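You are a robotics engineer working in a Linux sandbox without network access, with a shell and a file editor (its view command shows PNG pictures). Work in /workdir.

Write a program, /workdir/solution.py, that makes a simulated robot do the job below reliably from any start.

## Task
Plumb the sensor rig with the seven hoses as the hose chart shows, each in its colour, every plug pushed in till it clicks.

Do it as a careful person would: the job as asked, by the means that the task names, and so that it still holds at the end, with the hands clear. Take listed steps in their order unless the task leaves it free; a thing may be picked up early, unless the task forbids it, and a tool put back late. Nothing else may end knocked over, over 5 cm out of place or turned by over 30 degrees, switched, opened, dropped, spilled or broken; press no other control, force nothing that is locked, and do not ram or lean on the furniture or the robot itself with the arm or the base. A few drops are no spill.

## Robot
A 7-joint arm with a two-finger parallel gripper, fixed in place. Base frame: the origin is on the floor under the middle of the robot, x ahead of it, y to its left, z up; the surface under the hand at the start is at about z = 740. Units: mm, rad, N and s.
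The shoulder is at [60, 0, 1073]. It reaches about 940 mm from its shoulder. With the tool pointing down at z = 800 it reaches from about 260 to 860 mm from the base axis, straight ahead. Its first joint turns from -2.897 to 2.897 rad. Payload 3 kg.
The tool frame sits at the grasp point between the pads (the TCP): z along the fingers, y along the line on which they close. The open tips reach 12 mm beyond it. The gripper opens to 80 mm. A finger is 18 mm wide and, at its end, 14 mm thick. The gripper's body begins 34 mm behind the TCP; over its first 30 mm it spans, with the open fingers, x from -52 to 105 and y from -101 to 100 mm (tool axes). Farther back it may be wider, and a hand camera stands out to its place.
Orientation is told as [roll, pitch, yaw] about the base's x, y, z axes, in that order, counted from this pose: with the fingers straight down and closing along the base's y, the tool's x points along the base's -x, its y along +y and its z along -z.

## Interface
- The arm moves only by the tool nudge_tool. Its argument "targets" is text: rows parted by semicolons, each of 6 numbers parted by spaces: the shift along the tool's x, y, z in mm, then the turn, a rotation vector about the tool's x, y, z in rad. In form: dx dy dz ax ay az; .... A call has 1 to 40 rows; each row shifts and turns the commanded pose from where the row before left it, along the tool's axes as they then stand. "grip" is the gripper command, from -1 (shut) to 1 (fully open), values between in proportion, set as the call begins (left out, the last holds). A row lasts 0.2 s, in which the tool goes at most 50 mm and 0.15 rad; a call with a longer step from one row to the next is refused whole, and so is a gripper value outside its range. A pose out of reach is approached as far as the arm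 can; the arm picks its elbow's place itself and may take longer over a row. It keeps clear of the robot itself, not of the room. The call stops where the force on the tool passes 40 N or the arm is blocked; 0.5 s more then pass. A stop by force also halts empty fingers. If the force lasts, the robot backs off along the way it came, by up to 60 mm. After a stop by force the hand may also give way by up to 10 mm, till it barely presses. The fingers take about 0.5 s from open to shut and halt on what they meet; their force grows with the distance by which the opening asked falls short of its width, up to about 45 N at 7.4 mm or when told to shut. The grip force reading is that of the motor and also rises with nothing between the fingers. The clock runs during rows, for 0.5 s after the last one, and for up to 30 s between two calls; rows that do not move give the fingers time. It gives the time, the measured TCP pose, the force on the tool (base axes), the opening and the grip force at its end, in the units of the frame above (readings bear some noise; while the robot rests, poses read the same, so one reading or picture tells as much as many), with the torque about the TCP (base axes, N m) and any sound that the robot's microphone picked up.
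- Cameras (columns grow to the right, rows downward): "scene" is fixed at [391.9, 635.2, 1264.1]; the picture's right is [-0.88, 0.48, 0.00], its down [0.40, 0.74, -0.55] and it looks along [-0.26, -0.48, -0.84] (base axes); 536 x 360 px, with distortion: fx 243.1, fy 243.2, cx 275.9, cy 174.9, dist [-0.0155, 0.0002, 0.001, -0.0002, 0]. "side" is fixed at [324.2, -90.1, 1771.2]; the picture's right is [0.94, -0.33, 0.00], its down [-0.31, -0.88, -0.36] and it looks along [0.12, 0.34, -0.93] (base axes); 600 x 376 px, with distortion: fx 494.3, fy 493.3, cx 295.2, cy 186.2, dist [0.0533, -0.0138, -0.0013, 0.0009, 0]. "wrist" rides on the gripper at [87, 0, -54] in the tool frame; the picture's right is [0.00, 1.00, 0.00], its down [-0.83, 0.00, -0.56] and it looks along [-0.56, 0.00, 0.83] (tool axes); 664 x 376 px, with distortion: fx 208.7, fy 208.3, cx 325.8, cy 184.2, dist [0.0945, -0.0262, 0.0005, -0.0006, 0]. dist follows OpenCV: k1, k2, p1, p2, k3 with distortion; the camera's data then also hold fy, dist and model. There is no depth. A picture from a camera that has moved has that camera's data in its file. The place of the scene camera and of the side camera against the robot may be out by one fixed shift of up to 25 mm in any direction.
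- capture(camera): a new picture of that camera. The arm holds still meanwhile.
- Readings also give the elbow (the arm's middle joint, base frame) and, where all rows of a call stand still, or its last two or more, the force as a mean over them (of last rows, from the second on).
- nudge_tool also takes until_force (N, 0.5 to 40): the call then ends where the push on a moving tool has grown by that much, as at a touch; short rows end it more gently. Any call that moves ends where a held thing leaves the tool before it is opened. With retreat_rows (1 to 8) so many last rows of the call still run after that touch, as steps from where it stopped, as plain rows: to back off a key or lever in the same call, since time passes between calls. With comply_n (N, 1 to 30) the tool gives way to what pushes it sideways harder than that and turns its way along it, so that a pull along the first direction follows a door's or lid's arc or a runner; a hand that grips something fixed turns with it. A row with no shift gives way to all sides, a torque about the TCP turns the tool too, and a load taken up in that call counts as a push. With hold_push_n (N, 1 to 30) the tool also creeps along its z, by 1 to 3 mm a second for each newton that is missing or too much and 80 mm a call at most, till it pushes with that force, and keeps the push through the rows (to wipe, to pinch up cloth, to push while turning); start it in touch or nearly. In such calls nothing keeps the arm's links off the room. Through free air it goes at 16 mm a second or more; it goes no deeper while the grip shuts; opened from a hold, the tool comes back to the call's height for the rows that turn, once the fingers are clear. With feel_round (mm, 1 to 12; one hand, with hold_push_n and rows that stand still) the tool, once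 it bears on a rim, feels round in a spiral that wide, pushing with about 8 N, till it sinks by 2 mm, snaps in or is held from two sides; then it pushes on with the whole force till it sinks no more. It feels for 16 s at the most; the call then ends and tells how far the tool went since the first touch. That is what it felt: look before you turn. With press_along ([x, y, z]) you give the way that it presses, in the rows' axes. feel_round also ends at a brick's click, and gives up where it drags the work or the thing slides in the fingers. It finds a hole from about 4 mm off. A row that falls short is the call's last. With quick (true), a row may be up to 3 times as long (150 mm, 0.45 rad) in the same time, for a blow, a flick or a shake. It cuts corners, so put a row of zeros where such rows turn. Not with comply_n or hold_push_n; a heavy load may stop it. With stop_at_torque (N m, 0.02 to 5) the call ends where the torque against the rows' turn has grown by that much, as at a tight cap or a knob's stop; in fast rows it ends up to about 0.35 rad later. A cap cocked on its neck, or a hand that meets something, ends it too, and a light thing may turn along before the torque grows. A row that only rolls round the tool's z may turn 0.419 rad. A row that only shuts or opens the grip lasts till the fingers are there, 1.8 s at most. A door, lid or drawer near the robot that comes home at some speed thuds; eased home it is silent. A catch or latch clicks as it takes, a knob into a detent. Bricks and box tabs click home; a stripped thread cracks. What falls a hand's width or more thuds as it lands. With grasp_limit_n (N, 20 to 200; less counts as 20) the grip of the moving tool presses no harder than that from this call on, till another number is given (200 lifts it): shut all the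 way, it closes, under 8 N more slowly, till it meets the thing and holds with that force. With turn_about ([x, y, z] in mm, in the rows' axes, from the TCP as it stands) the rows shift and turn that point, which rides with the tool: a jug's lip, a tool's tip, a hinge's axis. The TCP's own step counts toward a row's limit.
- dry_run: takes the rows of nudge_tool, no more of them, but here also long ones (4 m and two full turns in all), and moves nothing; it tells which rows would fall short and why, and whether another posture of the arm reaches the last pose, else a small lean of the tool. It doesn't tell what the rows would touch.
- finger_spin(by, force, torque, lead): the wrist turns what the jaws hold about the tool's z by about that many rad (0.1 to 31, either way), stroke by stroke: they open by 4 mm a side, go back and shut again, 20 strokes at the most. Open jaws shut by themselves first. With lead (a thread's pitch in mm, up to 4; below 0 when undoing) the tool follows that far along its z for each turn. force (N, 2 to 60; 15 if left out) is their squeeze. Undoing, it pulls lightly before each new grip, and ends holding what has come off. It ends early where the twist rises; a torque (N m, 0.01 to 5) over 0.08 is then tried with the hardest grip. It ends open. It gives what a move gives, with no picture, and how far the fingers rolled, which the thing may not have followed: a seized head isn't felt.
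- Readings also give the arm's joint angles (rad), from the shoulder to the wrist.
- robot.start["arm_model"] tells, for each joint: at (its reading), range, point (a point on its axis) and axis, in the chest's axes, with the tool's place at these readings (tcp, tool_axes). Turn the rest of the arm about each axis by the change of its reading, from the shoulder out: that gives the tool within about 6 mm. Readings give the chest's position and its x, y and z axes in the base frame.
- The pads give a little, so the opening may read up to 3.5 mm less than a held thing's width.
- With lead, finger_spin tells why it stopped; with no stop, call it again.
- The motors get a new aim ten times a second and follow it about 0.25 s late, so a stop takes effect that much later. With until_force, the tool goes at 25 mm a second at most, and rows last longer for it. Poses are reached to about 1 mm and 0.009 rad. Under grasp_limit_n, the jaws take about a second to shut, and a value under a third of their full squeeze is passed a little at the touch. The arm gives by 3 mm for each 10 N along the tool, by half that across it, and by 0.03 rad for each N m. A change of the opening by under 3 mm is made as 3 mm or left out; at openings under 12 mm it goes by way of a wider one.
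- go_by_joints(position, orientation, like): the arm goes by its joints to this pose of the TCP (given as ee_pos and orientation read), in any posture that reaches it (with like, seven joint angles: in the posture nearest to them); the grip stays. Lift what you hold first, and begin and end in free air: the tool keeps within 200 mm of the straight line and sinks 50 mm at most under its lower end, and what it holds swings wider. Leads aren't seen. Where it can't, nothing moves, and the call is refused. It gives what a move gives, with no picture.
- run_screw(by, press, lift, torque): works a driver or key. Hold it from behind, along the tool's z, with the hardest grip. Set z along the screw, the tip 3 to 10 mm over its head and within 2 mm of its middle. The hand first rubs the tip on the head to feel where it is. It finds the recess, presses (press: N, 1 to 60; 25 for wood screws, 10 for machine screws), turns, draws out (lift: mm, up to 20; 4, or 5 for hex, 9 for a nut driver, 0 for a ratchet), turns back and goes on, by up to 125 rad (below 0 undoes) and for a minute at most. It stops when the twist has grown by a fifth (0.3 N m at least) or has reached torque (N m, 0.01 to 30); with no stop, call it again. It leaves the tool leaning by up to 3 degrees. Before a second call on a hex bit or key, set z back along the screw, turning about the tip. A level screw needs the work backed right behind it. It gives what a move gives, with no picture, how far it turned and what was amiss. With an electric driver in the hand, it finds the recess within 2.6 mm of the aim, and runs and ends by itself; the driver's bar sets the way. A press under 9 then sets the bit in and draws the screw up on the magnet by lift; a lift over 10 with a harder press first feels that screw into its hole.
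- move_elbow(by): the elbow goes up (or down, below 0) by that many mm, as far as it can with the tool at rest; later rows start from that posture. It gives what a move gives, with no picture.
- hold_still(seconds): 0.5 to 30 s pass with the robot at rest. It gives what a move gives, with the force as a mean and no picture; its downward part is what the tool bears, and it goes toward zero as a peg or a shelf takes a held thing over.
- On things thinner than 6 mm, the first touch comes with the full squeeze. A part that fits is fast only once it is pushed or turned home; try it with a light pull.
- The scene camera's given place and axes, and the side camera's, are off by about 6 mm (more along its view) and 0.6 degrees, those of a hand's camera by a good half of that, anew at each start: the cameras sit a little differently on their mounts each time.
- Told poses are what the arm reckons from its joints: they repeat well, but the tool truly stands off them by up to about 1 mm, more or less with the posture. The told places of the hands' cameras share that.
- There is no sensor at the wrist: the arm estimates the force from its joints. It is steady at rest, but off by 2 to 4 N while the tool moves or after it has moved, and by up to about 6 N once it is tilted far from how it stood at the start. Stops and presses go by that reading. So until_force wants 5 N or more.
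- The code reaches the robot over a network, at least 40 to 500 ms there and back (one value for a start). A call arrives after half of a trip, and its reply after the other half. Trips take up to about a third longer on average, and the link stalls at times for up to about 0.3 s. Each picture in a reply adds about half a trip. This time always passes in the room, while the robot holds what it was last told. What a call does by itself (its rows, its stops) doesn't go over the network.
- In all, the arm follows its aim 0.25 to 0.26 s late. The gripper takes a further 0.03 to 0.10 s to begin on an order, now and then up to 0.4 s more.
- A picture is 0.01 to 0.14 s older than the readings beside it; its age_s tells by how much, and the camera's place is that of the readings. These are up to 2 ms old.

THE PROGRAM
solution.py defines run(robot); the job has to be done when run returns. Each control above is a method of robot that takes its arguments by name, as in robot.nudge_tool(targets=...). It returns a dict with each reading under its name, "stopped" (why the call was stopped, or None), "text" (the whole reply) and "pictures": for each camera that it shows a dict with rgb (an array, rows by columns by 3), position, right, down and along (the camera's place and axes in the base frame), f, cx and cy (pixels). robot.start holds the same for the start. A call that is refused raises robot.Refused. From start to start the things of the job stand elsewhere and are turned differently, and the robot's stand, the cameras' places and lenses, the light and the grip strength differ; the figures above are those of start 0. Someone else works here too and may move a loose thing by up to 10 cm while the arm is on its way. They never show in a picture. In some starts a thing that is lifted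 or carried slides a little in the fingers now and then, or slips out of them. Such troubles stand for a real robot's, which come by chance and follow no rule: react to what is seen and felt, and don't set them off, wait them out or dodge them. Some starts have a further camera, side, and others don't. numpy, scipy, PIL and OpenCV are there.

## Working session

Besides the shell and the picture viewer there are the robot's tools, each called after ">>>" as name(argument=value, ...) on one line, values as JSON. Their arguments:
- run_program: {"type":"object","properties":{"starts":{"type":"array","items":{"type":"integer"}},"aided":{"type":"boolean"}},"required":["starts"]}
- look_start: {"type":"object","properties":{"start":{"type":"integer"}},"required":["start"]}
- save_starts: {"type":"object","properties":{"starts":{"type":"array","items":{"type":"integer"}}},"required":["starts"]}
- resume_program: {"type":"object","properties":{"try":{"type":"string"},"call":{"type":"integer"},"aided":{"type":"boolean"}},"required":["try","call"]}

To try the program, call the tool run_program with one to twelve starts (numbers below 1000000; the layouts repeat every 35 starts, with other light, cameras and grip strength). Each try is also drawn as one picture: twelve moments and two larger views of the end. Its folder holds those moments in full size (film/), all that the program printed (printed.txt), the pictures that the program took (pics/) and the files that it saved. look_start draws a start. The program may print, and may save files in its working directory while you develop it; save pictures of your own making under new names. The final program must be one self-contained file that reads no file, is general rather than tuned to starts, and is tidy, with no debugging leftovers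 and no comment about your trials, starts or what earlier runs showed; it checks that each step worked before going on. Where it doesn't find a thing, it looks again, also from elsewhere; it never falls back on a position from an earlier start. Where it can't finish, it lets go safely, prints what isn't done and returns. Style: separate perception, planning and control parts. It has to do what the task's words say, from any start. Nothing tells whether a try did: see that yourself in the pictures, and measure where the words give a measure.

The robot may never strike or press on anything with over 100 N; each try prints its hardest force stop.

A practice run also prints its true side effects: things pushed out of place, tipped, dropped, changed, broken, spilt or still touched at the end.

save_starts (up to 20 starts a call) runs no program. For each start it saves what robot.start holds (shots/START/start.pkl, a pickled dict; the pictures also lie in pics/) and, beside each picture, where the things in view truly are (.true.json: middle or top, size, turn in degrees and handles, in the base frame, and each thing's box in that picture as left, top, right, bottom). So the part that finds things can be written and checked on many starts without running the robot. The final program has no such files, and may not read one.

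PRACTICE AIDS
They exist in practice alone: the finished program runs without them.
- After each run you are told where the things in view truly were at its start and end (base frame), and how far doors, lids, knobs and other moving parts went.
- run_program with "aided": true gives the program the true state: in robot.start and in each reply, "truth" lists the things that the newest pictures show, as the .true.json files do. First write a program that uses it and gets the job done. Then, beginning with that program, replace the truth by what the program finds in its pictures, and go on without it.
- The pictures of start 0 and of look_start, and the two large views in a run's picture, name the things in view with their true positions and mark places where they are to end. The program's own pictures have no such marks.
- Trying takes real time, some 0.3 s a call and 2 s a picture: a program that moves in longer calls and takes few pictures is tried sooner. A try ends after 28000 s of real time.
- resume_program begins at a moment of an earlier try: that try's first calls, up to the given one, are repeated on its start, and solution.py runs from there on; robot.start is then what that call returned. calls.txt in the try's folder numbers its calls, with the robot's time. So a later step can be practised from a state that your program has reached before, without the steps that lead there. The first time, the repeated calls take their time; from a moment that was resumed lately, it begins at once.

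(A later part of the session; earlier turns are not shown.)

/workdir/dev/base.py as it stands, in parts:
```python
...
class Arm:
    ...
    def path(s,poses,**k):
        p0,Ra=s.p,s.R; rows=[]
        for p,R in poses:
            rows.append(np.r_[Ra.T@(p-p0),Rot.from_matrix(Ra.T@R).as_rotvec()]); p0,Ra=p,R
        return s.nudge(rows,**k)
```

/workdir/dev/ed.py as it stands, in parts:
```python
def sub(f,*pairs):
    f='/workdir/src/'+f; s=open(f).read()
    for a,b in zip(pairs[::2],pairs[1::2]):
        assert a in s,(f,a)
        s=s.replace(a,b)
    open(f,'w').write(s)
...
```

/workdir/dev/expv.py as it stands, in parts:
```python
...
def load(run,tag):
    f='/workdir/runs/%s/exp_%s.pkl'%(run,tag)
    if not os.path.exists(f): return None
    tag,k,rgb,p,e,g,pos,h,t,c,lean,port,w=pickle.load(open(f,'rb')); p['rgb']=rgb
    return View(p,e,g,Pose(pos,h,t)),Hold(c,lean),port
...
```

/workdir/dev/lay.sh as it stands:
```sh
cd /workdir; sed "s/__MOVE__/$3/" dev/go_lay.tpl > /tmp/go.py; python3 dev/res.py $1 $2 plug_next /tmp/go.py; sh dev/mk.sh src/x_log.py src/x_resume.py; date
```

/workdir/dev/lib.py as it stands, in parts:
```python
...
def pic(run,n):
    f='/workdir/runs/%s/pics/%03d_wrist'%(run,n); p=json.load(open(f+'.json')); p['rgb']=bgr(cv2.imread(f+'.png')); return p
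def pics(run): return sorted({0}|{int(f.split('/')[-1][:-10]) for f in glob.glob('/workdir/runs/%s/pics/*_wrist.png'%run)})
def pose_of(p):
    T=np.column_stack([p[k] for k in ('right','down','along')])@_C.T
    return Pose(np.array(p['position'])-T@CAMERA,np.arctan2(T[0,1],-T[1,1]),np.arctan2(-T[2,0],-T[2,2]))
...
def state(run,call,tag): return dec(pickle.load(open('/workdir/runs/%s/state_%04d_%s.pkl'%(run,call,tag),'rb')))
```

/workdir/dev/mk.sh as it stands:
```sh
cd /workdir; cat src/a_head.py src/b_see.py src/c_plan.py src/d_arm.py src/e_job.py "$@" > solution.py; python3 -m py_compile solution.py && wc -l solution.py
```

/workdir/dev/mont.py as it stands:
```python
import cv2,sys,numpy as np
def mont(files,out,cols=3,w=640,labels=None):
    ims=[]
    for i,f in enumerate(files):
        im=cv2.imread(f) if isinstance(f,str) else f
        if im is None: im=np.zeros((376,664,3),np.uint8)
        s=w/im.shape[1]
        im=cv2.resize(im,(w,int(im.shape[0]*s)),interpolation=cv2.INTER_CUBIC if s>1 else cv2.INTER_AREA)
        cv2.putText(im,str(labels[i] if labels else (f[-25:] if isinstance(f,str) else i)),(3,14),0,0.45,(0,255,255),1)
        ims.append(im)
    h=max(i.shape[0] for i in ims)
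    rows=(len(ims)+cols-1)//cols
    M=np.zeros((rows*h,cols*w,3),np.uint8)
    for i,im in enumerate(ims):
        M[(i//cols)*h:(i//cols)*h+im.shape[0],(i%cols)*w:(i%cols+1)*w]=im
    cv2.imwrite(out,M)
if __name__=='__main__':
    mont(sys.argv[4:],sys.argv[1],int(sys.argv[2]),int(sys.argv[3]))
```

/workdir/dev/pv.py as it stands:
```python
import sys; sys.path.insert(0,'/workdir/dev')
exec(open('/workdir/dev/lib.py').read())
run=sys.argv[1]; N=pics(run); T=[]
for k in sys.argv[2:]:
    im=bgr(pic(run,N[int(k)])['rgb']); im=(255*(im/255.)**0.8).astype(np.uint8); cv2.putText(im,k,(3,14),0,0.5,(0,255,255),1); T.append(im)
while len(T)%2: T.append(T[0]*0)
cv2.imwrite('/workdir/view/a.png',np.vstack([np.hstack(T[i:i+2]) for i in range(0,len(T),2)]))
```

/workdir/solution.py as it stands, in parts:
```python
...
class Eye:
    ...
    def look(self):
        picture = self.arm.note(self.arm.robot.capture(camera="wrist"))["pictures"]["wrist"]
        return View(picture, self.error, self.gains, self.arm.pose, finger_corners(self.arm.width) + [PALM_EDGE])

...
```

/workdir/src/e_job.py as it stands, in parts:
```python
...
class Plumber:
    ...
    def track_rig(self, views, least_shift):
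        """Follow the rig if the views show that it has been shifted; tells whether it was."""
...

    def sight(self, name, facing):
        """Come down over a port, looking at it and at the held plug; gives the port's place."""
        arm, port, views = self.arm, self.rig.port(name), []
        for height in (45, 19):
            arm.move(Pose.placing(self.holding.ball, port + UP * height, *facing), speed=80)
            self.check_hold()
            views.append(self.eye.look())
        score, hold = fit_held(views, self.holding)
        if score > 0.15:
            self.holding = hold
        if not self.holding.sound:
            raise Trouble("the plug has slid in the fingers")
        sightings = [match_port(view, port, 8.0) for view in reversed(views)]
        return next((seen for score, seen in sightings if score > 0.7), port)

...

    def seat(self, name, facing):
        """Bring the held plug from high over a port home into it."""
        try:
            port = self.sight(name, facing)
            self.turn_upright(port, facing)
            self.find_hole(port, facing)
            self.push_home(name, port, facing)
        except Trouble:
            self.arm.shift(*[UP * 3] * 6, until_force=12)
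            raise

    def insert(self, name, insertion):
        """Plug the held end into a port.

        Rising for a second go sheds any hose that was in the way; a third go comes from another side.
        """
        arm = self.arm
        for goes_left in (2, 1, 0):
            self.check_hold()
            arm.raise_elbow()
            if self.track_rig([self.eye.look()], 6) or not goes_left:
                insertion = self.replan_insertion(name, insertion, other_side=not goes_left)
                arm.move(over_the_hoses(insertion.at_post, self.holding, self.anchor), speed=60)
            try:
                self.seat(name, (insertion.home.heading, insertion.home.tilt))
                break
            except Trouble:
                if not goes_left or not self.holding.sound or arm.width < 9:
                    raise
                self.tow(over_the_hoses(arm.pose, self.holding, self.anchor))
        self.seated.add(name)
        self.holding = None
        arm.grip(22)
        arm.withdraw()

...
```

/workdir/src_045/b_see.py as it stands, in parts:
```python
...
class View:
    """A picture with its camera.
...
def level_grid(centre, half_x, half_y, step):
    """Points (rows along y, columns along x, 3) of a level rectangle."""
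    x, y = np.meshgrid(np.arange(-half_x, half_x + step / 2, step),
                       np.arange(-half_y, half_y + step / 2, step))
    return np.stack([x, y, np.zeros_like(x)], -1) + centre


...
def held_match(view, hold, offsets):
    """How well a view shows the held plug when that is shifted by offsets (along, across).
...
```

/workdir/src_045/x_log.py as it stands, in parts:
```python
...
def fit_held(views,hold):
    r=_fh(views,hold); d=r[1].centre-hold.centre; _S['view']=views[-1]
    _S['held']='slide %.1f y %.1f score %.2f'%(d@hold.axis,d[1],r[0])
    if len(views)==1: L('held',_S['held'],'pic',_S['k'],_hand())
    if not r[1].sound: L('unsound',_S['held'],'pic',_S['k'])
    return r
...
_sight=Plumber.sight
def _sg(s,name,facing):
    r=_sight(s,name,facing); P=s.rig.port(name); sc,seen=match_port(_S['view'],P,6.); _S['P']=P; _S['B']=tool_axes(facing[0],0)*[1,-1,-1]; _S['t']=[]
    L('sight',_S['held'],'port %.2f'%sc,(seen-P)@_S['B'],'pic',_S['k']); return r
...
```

View /workdir/view/g2.png

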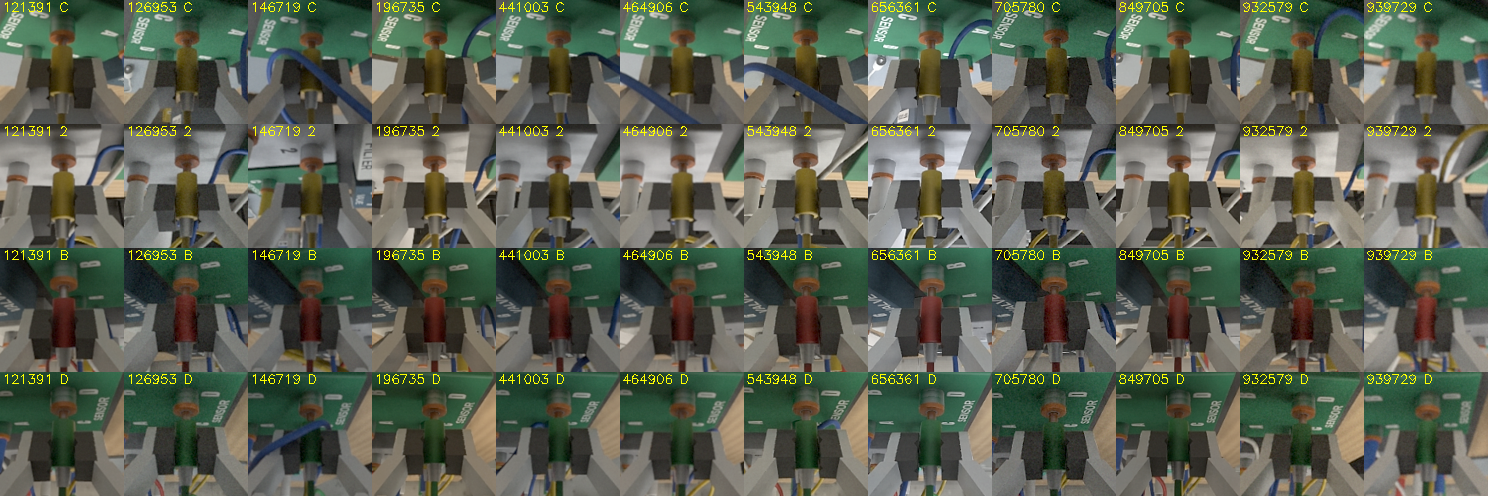

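View /workdir/view/g3.png

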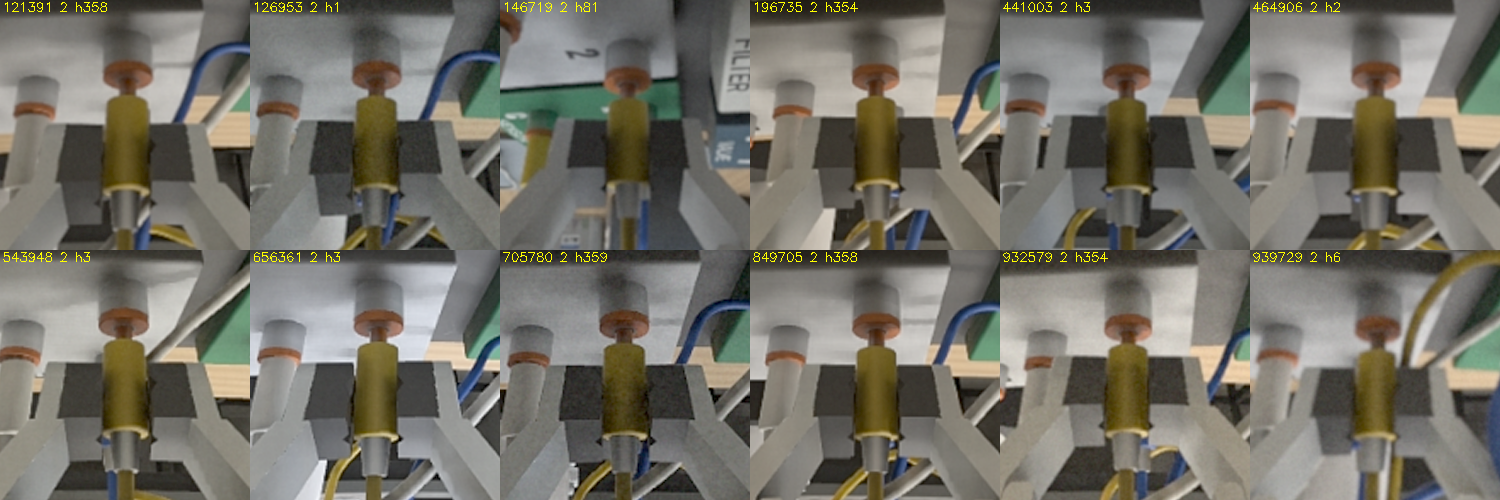

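```bash
cd /workdir && python3 dev/pv.py 049_start126953 31 32 33 34; grep -n "def fit_held" -A42 src/b_see.py; grep -n "def outline_match" -B2 -A32 src/b_see.py; grep -h "^ *[0-9.]* sight" runs/04[59]_*/log.txt | awk '{print $4, $8}' | sort -n | awk 'NR<=8||NR>330'
```

```text
368:def fit_held(views, hold):
369-    """Find how far a held plug has slid along its axis, and its place across it; gives (score, hold)."""
370-    best = np.zeros(2)
371-    for reach, step in (((21, 2.5), 0.5), ((0.6, 0.6), 0.1)):
372-        offsets = best + level_grid(np.zeros(3), *reach, step).reshape(-1, 3)[:, :2]
373-        scores = np.mean([held_match(view, hold, offsets) for view in views], axis=0)
374-        scores -= 0.04 * np.tanh((offsets[:, 0] / 6) ** 2)
375-        best = offsets[scores.argmax()]
376-    return float(scores.max()), replace(hold, centre=hold.centre + best[0] * hold.axis + [0, best[1], 0])
207-
208-
209:def outline_match(views, colour, plug, width):
210-    return known_mean(np.array([outline_contrasts(view, colour, plug, width) for view in views]), 0, 0.0).mean()
211-
212-
213-def barrel_score(views, colour, plug):
214-    """How well the views, which may disagree a little, show an evenly coloured barrel at this place."""
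215-    slips = level_grid(np.zeros(3), 2.4, 2.4, 1.2).reshape(-1, 1, 3)
216-    scores = []
217-    for view in views:
218-        core, inside, around = (view.colour_at(colour, slips + barrel_outline(plug, view.position, grow).reshape(-1, 3))
219-                                for grow in (-5.5, -3, 2.5))
220-        inside = np.hstack([core, inside])
221-        seen = np.isfinite(inside).all(axis=1) & (np.isfinite(around).mean(axis=1) > 0.7)
222-        if seen.mean() > 0.5:
223-            dimmest, brightest = np.percentile(inside[seen], [15, 85], axis=1)
224-            set_off = np.minimum(1.0, dimmest - np.nanpercentile(around[seen], 75, axis=1))
225-            scores.append(np.max(set_off - (brightest - dimmest - 0.6).clip(0)))
226-    return float(np.mean(scores)) if scores else 0.0
227-
228-
229-def hose_behind(views, colour, plug):
230-    """How clearly a hose leaves the end of the plug that is taken for its rear; middling if that is hidden."""
231-    scores = []
232-    for view in views:
233-        side = unit(np.cross(plug.axis, plug.centre - view.position))
234-        behind = plug.centre - np.outer([24, 27, 30, 33, 36], plug.axis)
235-        fan = view.colour_at(colour, behind[:, None] + np.outer(np.arange(-9, 9.1, 1.5), side))
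236-        scores.append(known_mean(fan[:, 2:-2].max(axis=1) - np.median(fan, axis=1)))
237-    return known_mean(np.array(scores), unknown=0.5)
238-
239-
240-def fit_plug(views, colour, guess, rests_at=None, widths=(2.2, 1.2)):
241-    """Fit a plug to its outlines in the views, lying flat at the height `rests_at` if that is given."""
-4.6 0.29
-3.4 0.24
-3.3 0.57
-3.1 0.58
-3.0 0.36
-2.9 0.22
-2.9 0.62
-2.8 0.38
1.2 0.28
1.2 0.58
1.2 0.60
1.2 0.64
1.4 0.46
1.5 0.56
2.0 0.42
2.1 0.51
```

View /workdir/view/a.png

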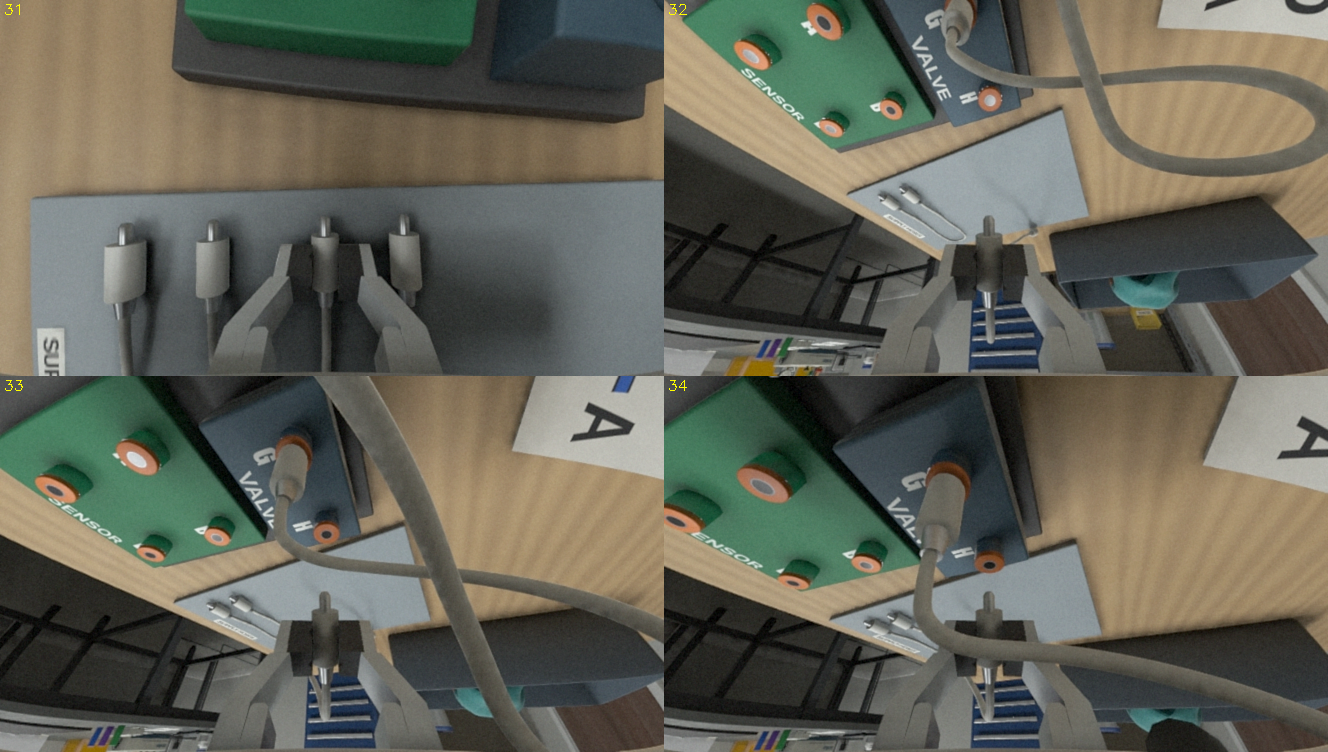

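```bash
cd /workdir && sed -n 335,376p src/b_see.py; sed -n 1,75p src/b_see.py; ls dev; cat dev/lib.py
```

```text
    for guess in barrel_guesses(views, colour, rig, centre, reach, heights):
        if apart(guess, plugs, 18):
            plug = rest_plug(views, colour, guess, rig)
            plug = max(plug, replace(plug, axis=-plug.axis), key=lambda facing: hose_behind(views, colour, facing))
            if is_plug(views, colour, plug, rig) and apart(plug, plugs, 14):
                plugs.append(plug)
    return plugs


def held_match(view, hold, offsets):
    """How well a view shows the held plug when that is shifted by offsets (along, across).

    In the hand's shade a plug may be darker or lighter than what is behind it, so any step in
    colour counts for an edge; steps along the barrel count against it.
    """
    image = cv2.GaussianBlur(np.log(view.rgb.astype(np.float32) + 15), (0, 0), 0.8)

    def colours(points):
        places = hold.centre + (offsets[:, None] + points.reshape(-1, 2)) @ np.array([hold.axis, [0, 1, 0]])
        return view.sample(image, view.pose.to_base(places)).reshape(len(offsets), *points.shape[:2], 3)

    def strength(steps):
        return np.tanh(np.linalg.norm(steps, axis=-1) / 0.5).reshape(len(offsets), -1).mean(axis=1)

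    ends = np.array([PLUG_EDGES, PLUG_EDGES * [1, -1]]).reshape(-1, 2, 2)
    way = ends[:, 1:] - ends[:, :1]
    normals = 0.6 * way[..., ::-1] * [1, -1] / np.linalg.norm(way, axis=-1, keepdims=True)
    edges = ends[:, :1] + way * np.linspace(0, 1, 5)[:, None]
    across_edges = (colours(edges + normals) - colours(edges - normals)).mean(axis=2)
    along_barrel = np.diff(colours(level_grid(np.zeros(3), 10, 4, 2)[..., :2]), axis=2)
    return strength(across_edges) - 0.7 * strength(along_barrel)


def fit_held(views, hold):
    """Find how far a held plug has slid along its axis, and its place across it; gives (score, hold)."""
    best = np.zeros(2)
    for reach, step in (((21, 2.5), 0.5), ((0.6, 0.6), 0.1)):
        offsets = best + level_grid(np.zeros(3), *reach, step).reshape(-1, 3)[:, :2]
        scores = np.mean([held_match(view, hold, offsets) for view in views], axis=0)
        scores -= 0.04 * np.tanh((offsets[:, 0] / 6) ** 2)
        best = offsets[scores.argmax()]
    return float(scores.max()), replace(hold, centre=hold.centre + best[0] * hold.axis + [0, best[1], 0])
# ======================================================================================
# Perception
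# ======================================================================================

class View:
    """A picture with its camera.

    `error` is the camera's shift and turn on its mount, `gains` undo its colour cast, `pose` is that
    of the hand it rides on, and `covers` are the corner points of the hand's parts in front of it.
    """

    def __init__(self, picture, error=np.zeros(6), gains=np.ones(3), pose=None, covers=()):
        self.picture, self.gains, self.pose, self.covers = picture, gains, pose, covers
        self.rgb = picture["rgb"]
        self._likeness = {}
        u, _, vt = np.linalg.svd(np.column_stack([picture[k] for k in ("right", "down", "along")]))
        self.told_axes = u @ vt
        self.focal = np.array([picture["f"], picture.get("fy", picture["f"])])
        self.middle = np.array([picture["cx"], picture["cy"]])
        self.lens = picture.get("dist", [0.0] * 5)
        self.correct(error)

    def correct(self, error):
        self.position = np.array(self.picture["position"], float) + self.told_axes @ error[:3]
        self.axes = self.told_axes @ Rotation.from_rotvec(error[3:]).as_matrix()

    def project(self, points):
        """Pixels of points (..., 3); what lies behind the camera lands far outside the picture."""
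        local = (points - self.position) @ self.axes
        depth = np.maximum(local[..., 2], 1.0)
        x, y = local[..., 0] / depth, local[..., 1] / depth
        r2 = x * x + y * y
        k1, k2, p1, p2, k3 = self.lens[:5]
        gain = 1 + r2 * (k1 + r2 * (k2 + r2 * k3))
        pixels = np.stack([x * gain + 2 * p1 * x * y + p2 * (r2 + 2 * x * x),
                           y * gain + 2 * p2 * x * y + p1 * (r2 + 2 * y * y)], -1)
        pixels = pixels * self.focal + self.middle
        pixels[r2 > 3.3] = -1000.0
        return pixels

    def shows(self, points, border=0):
        pixels = self.project(points)
        size = np.array(self.rgb.shape[1::-1])
        return np.all((pixels >= border) & (pixels <= size - 1 - border), axis=-1)

    def sample(self, image, points, outside=0.0):
        """Values of an image of this view at the pixels of points (..., 3)."""
        pixels = self.project(points).astype(np.float32)
        rows = pixels.reshape(-1, pixels.shape[-2], 2)
        values = cv2.remap(image, rows, None, cv2.INTER_LINEAR, borderValue=outside)
        return values.reshape(pixels.shape[:-1] + image.shape[2:])

    def likeness(self, colour):
        """An image that is about 1 higher on a hose of this colour than around it; NaN if covered."""
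        if colour not in self._likeness:
            rgb = cv2.GaussianBlur(self.rgb * self.gains, (0, 0), 0.6).astype(np.float32)
            r, g, b = np.moveaxis(rgb / (rgb.max(-1, keepdims=True) + 10), -1, 0)
            if colour == "white":
                image = np.log(rgb.min(-1) + 25) / 0.35
            else:
                image = {"red": (r - g - (g - b).clip(0)) / 0.55, "yellow": (np.minimum(r, g) - b - 0.1) / 0.45,
                         "blue": (b - g - 0.04) / 0.4, "green": (g - np.maximum(r, b)) / 0.42}[colour].clip(0, 1.1)
            for corners in self.covers:
                pixels = self.project(self.pose.to_base(corners)).astype(np.int32)
                cv2.fillConvexPoly(image, cv2.convexHull(pixels[pixels[:, 0] > -1000]), float("nan"))
            self._likeness[colour] = image
        return self._likeness[colour]

    def colour_at(self, colour, points):
        return self.sample(self.likeness(colour), points, np.nan)


def level_grid(centre, half_x, half_y, step):
    """Points (rows along y, columns along x, 3) of a level rectangle."""
    x, y = np.meshgrid(np.arange(-half_x, half_x + step / 2, step),
base.py
camlib.py
crop.py
drift.py
drift2.py
drift3.py
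drift4.py
e1.py
e2.py
e3.py
e4.py
e5.py
e6.py
e7.py
e8.py
ed.py
endview.py
expv.py
feas.py
feas2.py
feas3.py
findrig.py
fitrig.py
fitrig2.py
gap2.py
gap3.py
gapv.py
go_lay.tpl
go_regrip.py
go_tw.tpl
kin.py
lay.sh
lean.py
lg.sh
lib.py
loop3d.py
loopv.py
mk.sh
mont.py
pinch.py
portview.py
pushes.py
pv.py
reach.py
res.py
rig0.npz
rig1.npz
rigs.pkl
sightC.py
sightC2.py
sm.py
sm.sh
surround.py
t_det.py
t_plan.py
tw.sh
twv.py
wire.py
wire2.py
worlds.pkl
import sys,pickle,glob,json,time; sys.path.insert(0,'/workdir/dev')
for f in ('a_head','b_see','c_plan','d_arm','e_job'): exec(open('/workdir/src/%s.py'%f).read())
from mont import mont
def bgr(x): return np.ascontiguousarray(x[:,:,::-1])
_C=np.column_stack([[0,1,0],[-0.83,0,-0.56],[-0.56,0,0.83]]); _C=_C/np.linalg.norm(_C,axis=0)
def pic(run,n):
    f='/workdir/runs/%s/pics/%03d_wrist'%(run,n); p=json.load(open(f+'.json')); p['rgb']=bgr(cv2.imread(f+'.png')); return p
def pics(run): return sorted({0}|{int(f.split('/')[-1][:-10]) for f in glob.glob('/workdir/runs/%s/pics/*_wrist.png'%run)})
def pose_of(p):
    T=np.column_stack([p[k] for k in ('right','down','along')])@_C.T
    return Pose(np.array(p['position'])-T@CAMERA,np.arctan2(T[0,1],-T[1,1]),np.arctan2(-T[2,0],-T[2,2]))
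def calib(run):
    V=[View(pic(run,n)) for n in pics(run)[1:5]]; rig=max((find_rig(v) for v in V[:2]),key=lambda f:f[0])[1]
    rig,e,n=fit_rig(V,rig,np.zeros(6),True); return rig,e,colour_gains(V,rig)
np.set_printoptions(precision=1,suppress=True,linewidth=200)
def dec(x):
    if isinstance(x,tuple) and len(x)==2 and isinstance(x[0],str) and isinstance(x[1],dict):
        o=object.__new__(globals()[x[0]]); o.__dict__.update({k:dec(v) for k,v in x[1].items()}); return o
    if isinstance(x,list): return [dec(y) for y in x]
    if isinstance(x,dict): return {k:dec(v) for k,v in x.items()}
    return x
def state(run,call,tag): return dec(pickle.load(open('/workdir/runs/%s/state_%04d_%s.pkl'%(run,call,tag),'rb')))
```

```bash
cd /workdir && cat > dev/held.py <<'EOF'
import sys,os,re; sys.path.insert(0,'/workdir/dev')
exec(open('/workdir/dev/lib.py').read())
from multiprocessing import Pool
def job(run):
    out=[]
    L=open('/workdir/runs/%s/log.txt'%run).read(); N=pics(run)
    for m in re.finditer(r'>> insert \[(\w) .*? call (\d+).*\n(?:.*elbow.*\n)?.*pic (\d+)\n.*pic (\d+)\n.*pic (\d+)\n',L):
        s=state(run,int(m[2]),'insert'); hold=s['st']['holding']
        V=[]
        for k in (3,4,5):
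            p=pic(run,N[int(m[k])]); V.append(View(p,s['error'],s['gains'],pose_of(p)))
        off=level_grid(np.zeros(3),36,2.5,0.5)
        S=np.array([held_match(v,hold,off.reshape(-1,3)[:,:2]).reshape(off.shape[:2]) for v in V])
        out.append((run,m[1],int(m[5]),S.astype(np.float32)))
    return out
runs=sorted(r for r in os.listdir('/workdir/runs') if r[:3] in sys.argv[1].split(',') and os.path.exists('/workdir/runs/%s/log.txt'%r))
with Pool(4) as P: R=sum(P.map(job,runs),[])
pickle.dump(R,open('/tmp/held.pkl','wb')); print(len(R))
EOF
nproc; ls runs | cut -c1-3 | uniq -c | tail -18; time python3 dev/held.py 033,034,035,036,045,049
```

```text
2
      1 029
     12 030
      1 031
     12 032
     12 034
      1 035
     12 037
     12 038
     12 039
      8 041
     10 042
      1 043
      1 044
     12 045
      1 046
      1 047
      1 048
     12 049multiprocessing.pool.RemoteTraceback: 
"""
Traceback (most recent call last):
  File "/workdir/dev/held.py", line 11, in job
    p=pic(run,N[int(m[k])]); V.append(View(p,s['error'],s['gains'],pose_of(p)))
              ~^^^^^^^^^^^
IndexError: list index out of range
"""

The above exception was the direct cause of the following exception:

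Traceback (most recent call last):
  File "/workdir/dev/held.py", line 17, in <module>
    with Pool(4) as P: R=sum(P.map(job,runs),[])
                             ~~~~~^^^^^^^^^^
IndexError: list index out of range

real	0m52.596s
user	1m12.893s
sys	0m28.702s
```

```bash
cd /workdir && for r in runs/03[024]_* runs/04[59]_*; do echo $r $(ls $r/pics/*_wrist.png 2>/dev/null | wc -l) $(grep -c "   pic " $r/log.txt); done | awk '$2!=$3 && $2!=$3+1' | head -20; df -h /workdir | tail -1
```

```text
runs/030_start23 0 140
runs/030_start24 0 132
runs/030_start25 0 154
runs/030_start27 0 138
runs/030_start28 0 165
runs/030_start30 0 147
runs/030_start31 0 368
runs/030_start34 0 218
runs/030_start43 0 155
runs/030_start46 0 138
runs/030_start53 0 232
runs/030_start55 0 126
runs/032_start35 0 133
runs/032_start36 0 141
runs/032_start37 0 126
runs/032_start38 0 130
runs/032_start39 0 140
runs/032_start40 0 141
runs/032_start41 0 133
runs/032_start63 0 126
/dev/vda        252G  5.8G   76G   8% /
```

```bash
cd /workdir && time OMP_NUM_THREADS=1 python3 dev/held.py 034,045,049 2>&1 | tail -3; cat > dev/held2.py <<'EOF'
import pickle,numpy as np
R=pickle.load(open('/tmp/held.pkl','rb')); x=np.arange(-36,36.1,0.5)
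def curve(S,views): return S[list(views)].mean(0).max(0)
for views in ((1,2),(0,1,2)):
    rows=[]
    for run,name,k,S in R:
        c=curve(S,views); near=abs(x)<=5; far=(abs(x)>6)&(abs(x)<=21)
        rows.append((c[near].max()-c[far].max(),c[near].max(),x[near][c[near].argmax()],x[far][c[far].argmax()],run,name,k))
    rows.sort(); print(views,len(rows))
    for r in rows[:10]: print('  margin %.3f near %.2f at %.1f far at %.1f %s %s %d'%r)
    print('  pct',np.percentile([r[0] for r in rows],[1,5,25,50]).round(3))
EOF
python3 dev/held2.py
```

```text
    raise self._value
IndexError: list index out of range
real	0m47.313s
user	1m5.854s
sys	0m25.937s
Traceback (most recent call last):
  File "/workdir/dev/held2.py", line 2, in <module>
    R=pickle.load(open('/tmp/held.pkl','rb')); x=np.arange(-36,36.1,0.5)
                  ~~~~^^^^^^^^^^^^^^^^^^^^^^
FileNotFoundError: [Errno 2] No such file or directory: '/tmp/held.pkl'
```

```bash
cd /workdir && for r in runs/034_* runs/04[59]_*; do echo $r $(ls $r/pics/*_wrist.png 2>/dev/null | wc -l) $(grep -c "   pic " $r/log.txt); done | awk '$2!=$3 && $2!=$3+1' | head -20;  time OMP_NUM_THREADS=1 python3 dev/held.py 045,049 2>&1 | tail -3; python3 dev/held2.py
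```

```text
runs/034_start104 0 129
runs/034_start123 0 128
runs/034_start42 0 195
runs/034_start44 0 127
runs/034_start45 0 127
runs/034_start47 0 134
runs/034_start48 0 126
runs/034_start49 0 4
runs/034_start50 0 131
runs/034_start51 0 136
runs/034_start52 0 130
runs/034_start54 0 128
337
(1, 2) 337
  margin -0.060 near 0.26 at -1.0 far at 19.5 049_start126953 H 34
  margin 0.063 near 0.32 at -1.0 far at -20.0 045_start35007 P 122
  margin 0.071 near 0.25 at -0.5 far at -7.5 045_start157523 H 34
  margin 0.077 near 0.29 at 0.5 far at 19.0 045_start805748 H 34
  margin 0.081 near 0.25 at -2.5 far at -21.0 049_start146719 E 132
  margin 0.088 near 0.28 at -3.0 far at 21.0 049_start932579 E 132
  margin 0.091 near 0.25 at -1.0 far at -20.5 049_start121391 P 123
  margin 0.092 near 0.32 at 0.5 far at 18.5 049_start543948 H 34
  margin 0.099 near 0.27 at -1.5 far at -18.0 045_start367527 G 18
  margin 0.099 near 0.32 at 1.0 far at -21.0 045_start157523 E 134
  pct [0.078 0.124 0.209 0.322]
(0, 1, 2) 337
  margin 0.051 near 0.28 at -1.0 far at 19.5 049_start126953 H 34
  margin 0.065 near 0.31 at -1.0 far at -20.0 045_start35007 P 122
  margin 0.077 near 0.24 at -2.5 far at -21.0 049_start146719 E 132
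  margin 0.084 near 0.25 at -1.5 far at -18.0 045_start367527 G 18
  margin 0.092 near 0.25 at -1.5 far at -21.0 049_start121391 G 18
  margin 0.093 near 0.25 at -3.0 far at -20.5 049_start932579 E 132
  margin 0.094 near 0.26 at 1.5 far at -7.5 045_start157523 H 34
  margin 0.111 near 0.26 at -1.0 far at -20.5 049_start121391 P 123
  margin 0.114 near 0.28 at -1.5 far at -10.5 049_start543948 P 119
  margin 0.121 near 0.34 at -1.0 far at -21.0 045_start773862 H 34
  pct [0.087 0.145 0.232 0.347]
real	0m45.328s
user	1m3.444s
sys	0m25.559s
```

```bash
cd /workdir && cp -r src src_049 && python3 - <<'EOF'
import sys
sys.path.insert(0,'dev')
from ed import *
sub('e_job.py','''    def sight(self, name, facing):
''','''    def sight(self, name, facing, overview):
''')
sub('e_job.py','''        score, hold = fit_held(views, self.holding)
''','''        score, hold = fit_held([overview] + views, self.holding)
''')
sub('e_job.py','''    def seat(self, name, facing):
''','''    def seat(self, name, facing, overview):
''')
sub('e_job.py','''            port = self.sight(name, facing)
''','''            port = self.sight(name, facing, overview)
''')
sub('e_job.py','''            if self.track_rig([self.eye.look()], 6) or not goes_left:
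''','''            overview = self.eye.look()
            if self.track_rig([overview], 6) or not goes_left:
''')
sub('e_job.py','''                self.seat(name, (insertion.home.heading, insertion.home.tilt))
''','''                self.seat(name, (insertion.home.heading, insertion.home.tilt), overview)
''')
sub('x_log.py','''def _sg(s,name,facing):
    r=_sight(s,name,facing);''','''def _sg(s,name,facing,o):
    r=_sight(s,name,facing,o);''')
EOF
diff -r src src_049; python3 - <<'EOF'
import pickle,numpy as np
R=pickle.load(open('/tmp/held.pkl','rb')); x=np.arange(-36,36.1,0.5)
d=[];sc=[]
for run,name,k,S in R:
    e=[]
    for views in ([1,2],[0,1,2]):
        c=S[views].mean(0)-0.04*np.tanh((x/6)**2); c[:,abs(x)>21]=-9; i,j=np.unravel_index(c.argmax(),c.shape); e.append((x[j],i*0.5-2.5,c.max()))
    d.append(np.subtract(e[1],e[0])[:2]); sc.append(e[1][2])
    if abs(d[-1][0])>1: print(run,name,k,np.round(e,2).tolist())
print(np.abs(d).mean(0), min(sc))
EOF
sh dev/mk.sh; python3 /tmp/un.py; awk 'length>120' solution.py | wc -l; grep -n "open(\|truth\|pickle\|import " solution.py
```

```text
diff -r src/e_job.py src_049/e_job.py
353c353
<     def sight(self, name, facing, overview):
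---
>     def sight(self, name, facing):
360c360
<         score, hold = fit_held([overview] + views, self.holding)
---
>         score, hold = fit_held(views, self.holding)
487c487
<     def seat(self, name, facing, overview):
---
>     def seat(self, name, facing):
490c490
<             port = self.sight(name, facing, overview)
---
>             port = self.sight(name, facing)
507,508c507
<             overview = self.eye.look()
<             if self.track_rig([overview], 6) or not goes_left:
---
>             if self.track_rig([self.eye.look()], 6) or not goes_left:
512c511
<                 self.seat(name, (insertion.home.heading, insertion.home.tilt), overview)
---
>                 self.seat(name, (insertion.home.heading, insertion.home.tilt))
diff -r src/x_log.py src_049/x_log.py
76,77c76,77
< def _sg(s,name,facing,o):
<     r=_sight(s,name,facing,o); P=s.rig.port(name); sc,seen=match_port(_S['view'],P,6.); _S['P']=P; _S['B']=tool_axes(facing[0],0)*[1,-1,-1]; _S['t']=[]
---
> def _sg(s,name,facing):
>     r=_sight(s,name,facing); P=s.rig.port(name); sc,seen=match_port(_S['view'],P,6.); _S['P']=P; _S['B']=tool_axes(facing[0],0)*[1,-1,-1]; _S['t']=[]
045_start157523 H 34 [[-0.5, 2.5, 0.25], [1.5, 0.5, 0.26]]
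049_start126953 H 34 [[19.5, 0.5, 0.28], [-1.0, 0.0, 0.28]]
049_start939729 P 128 [[1.5, 0.5, 0.37], [0.0, 0.0, 0.36]]
[0.10089021 0.0727003 ] 0.23709119357738104
1769 solution.py
unused run
0
10:import itertools
11:from dataclasses import dataclass, replace
13:import cv2
14:import numpy as np
15:from scipy.optimize import brentq, least_squares, minimize
16:from scipy.spatial import ConvexHull
17:from scipy.spatial.transform import Rotation
```

```bash
cd /workdir && grep -n "#" solution.py | grep -v "=====" | cut -c1-150
```

```text
20:# The job and the shapes of its parts
26:# The rig's frame: x to its back, y to its left, z up, with the origin on the bench under port V.
32:# Boxes of the rig as x from, x to, y from, y to, top.
40:# A plug is measured from the middle of its coloured barrel; its tip ends in a ball.
42:# The edges of one half of a plug seen from its side, from (along, across) to (along, across).
53:# Geometry
202:WRIST_STOP = deg(135)   # the middle of the angles that the last joint cannot take
206:# Perception
584:# Planning
587:OPENING = 27.0          # wide enough for a barrel, narrow enough to pass beside the next one
588:TRAVEL_Z = 925.0        # above the arches of the plugged hoses
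589:FREE_Z = 975.0          # no plugged hose can be pulled up so far
590:HANGING_Z = 1080.0      # a held hose hangs free of the bench
591:CROSSING_Z = 1200.0     # it hangs free of the rig and its hoses
592:HOSE_REACH = 255.0      # how far the ends of a hose can be drawn apart without pulling on a port
593:LAY_DISTANCE = 220.0    # from a port to where the far plug of its hose is laid
594:DRAWN_ROUND = 0.19      # the part of the hand's turn by which that plug is then drawn round the port
595:FULL_STRETCH = 700.0    # from the shoulder to the wrist
596:LEAST_LEAN = deg(29)    # of a hold that can be swung upright in a port
597:# Turns of the hand at the second end of a hose, so that no plug comes down on another hose and pinches it:
598:# the slack of 4-A is wound into an S clear of port C, and port 2 is entered from the side away from H-V.
601:# What stands around the rig, in its frame: the chart that leans behind it and a bin on its right.
934:# Control
937:# Ways to shed a hose from the hand: ahead and left in mm, tilt and turn in degrees.
1128:ROUND_LOOKS = ((100, -30, 270), (180, -10, 230), (265, 10, 260), (265, -35, 230))   # heading, tilt, distance
1132:OVER_TURN = 0.6         # the pads spring back by about so much after they have been made to slip
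1133:# Steps of a push as (force in N, rocking in degrees): in the hold that turned the plug, and in a firm one.
1136:GIVE = 0.45             # of the arm along the tool, in mm for each N
1165:    # ---- finding things ----
1310:    # ---- handling a plug ----
1459:    # ---- plugging in ----
1672:    # ---- the job ----
```

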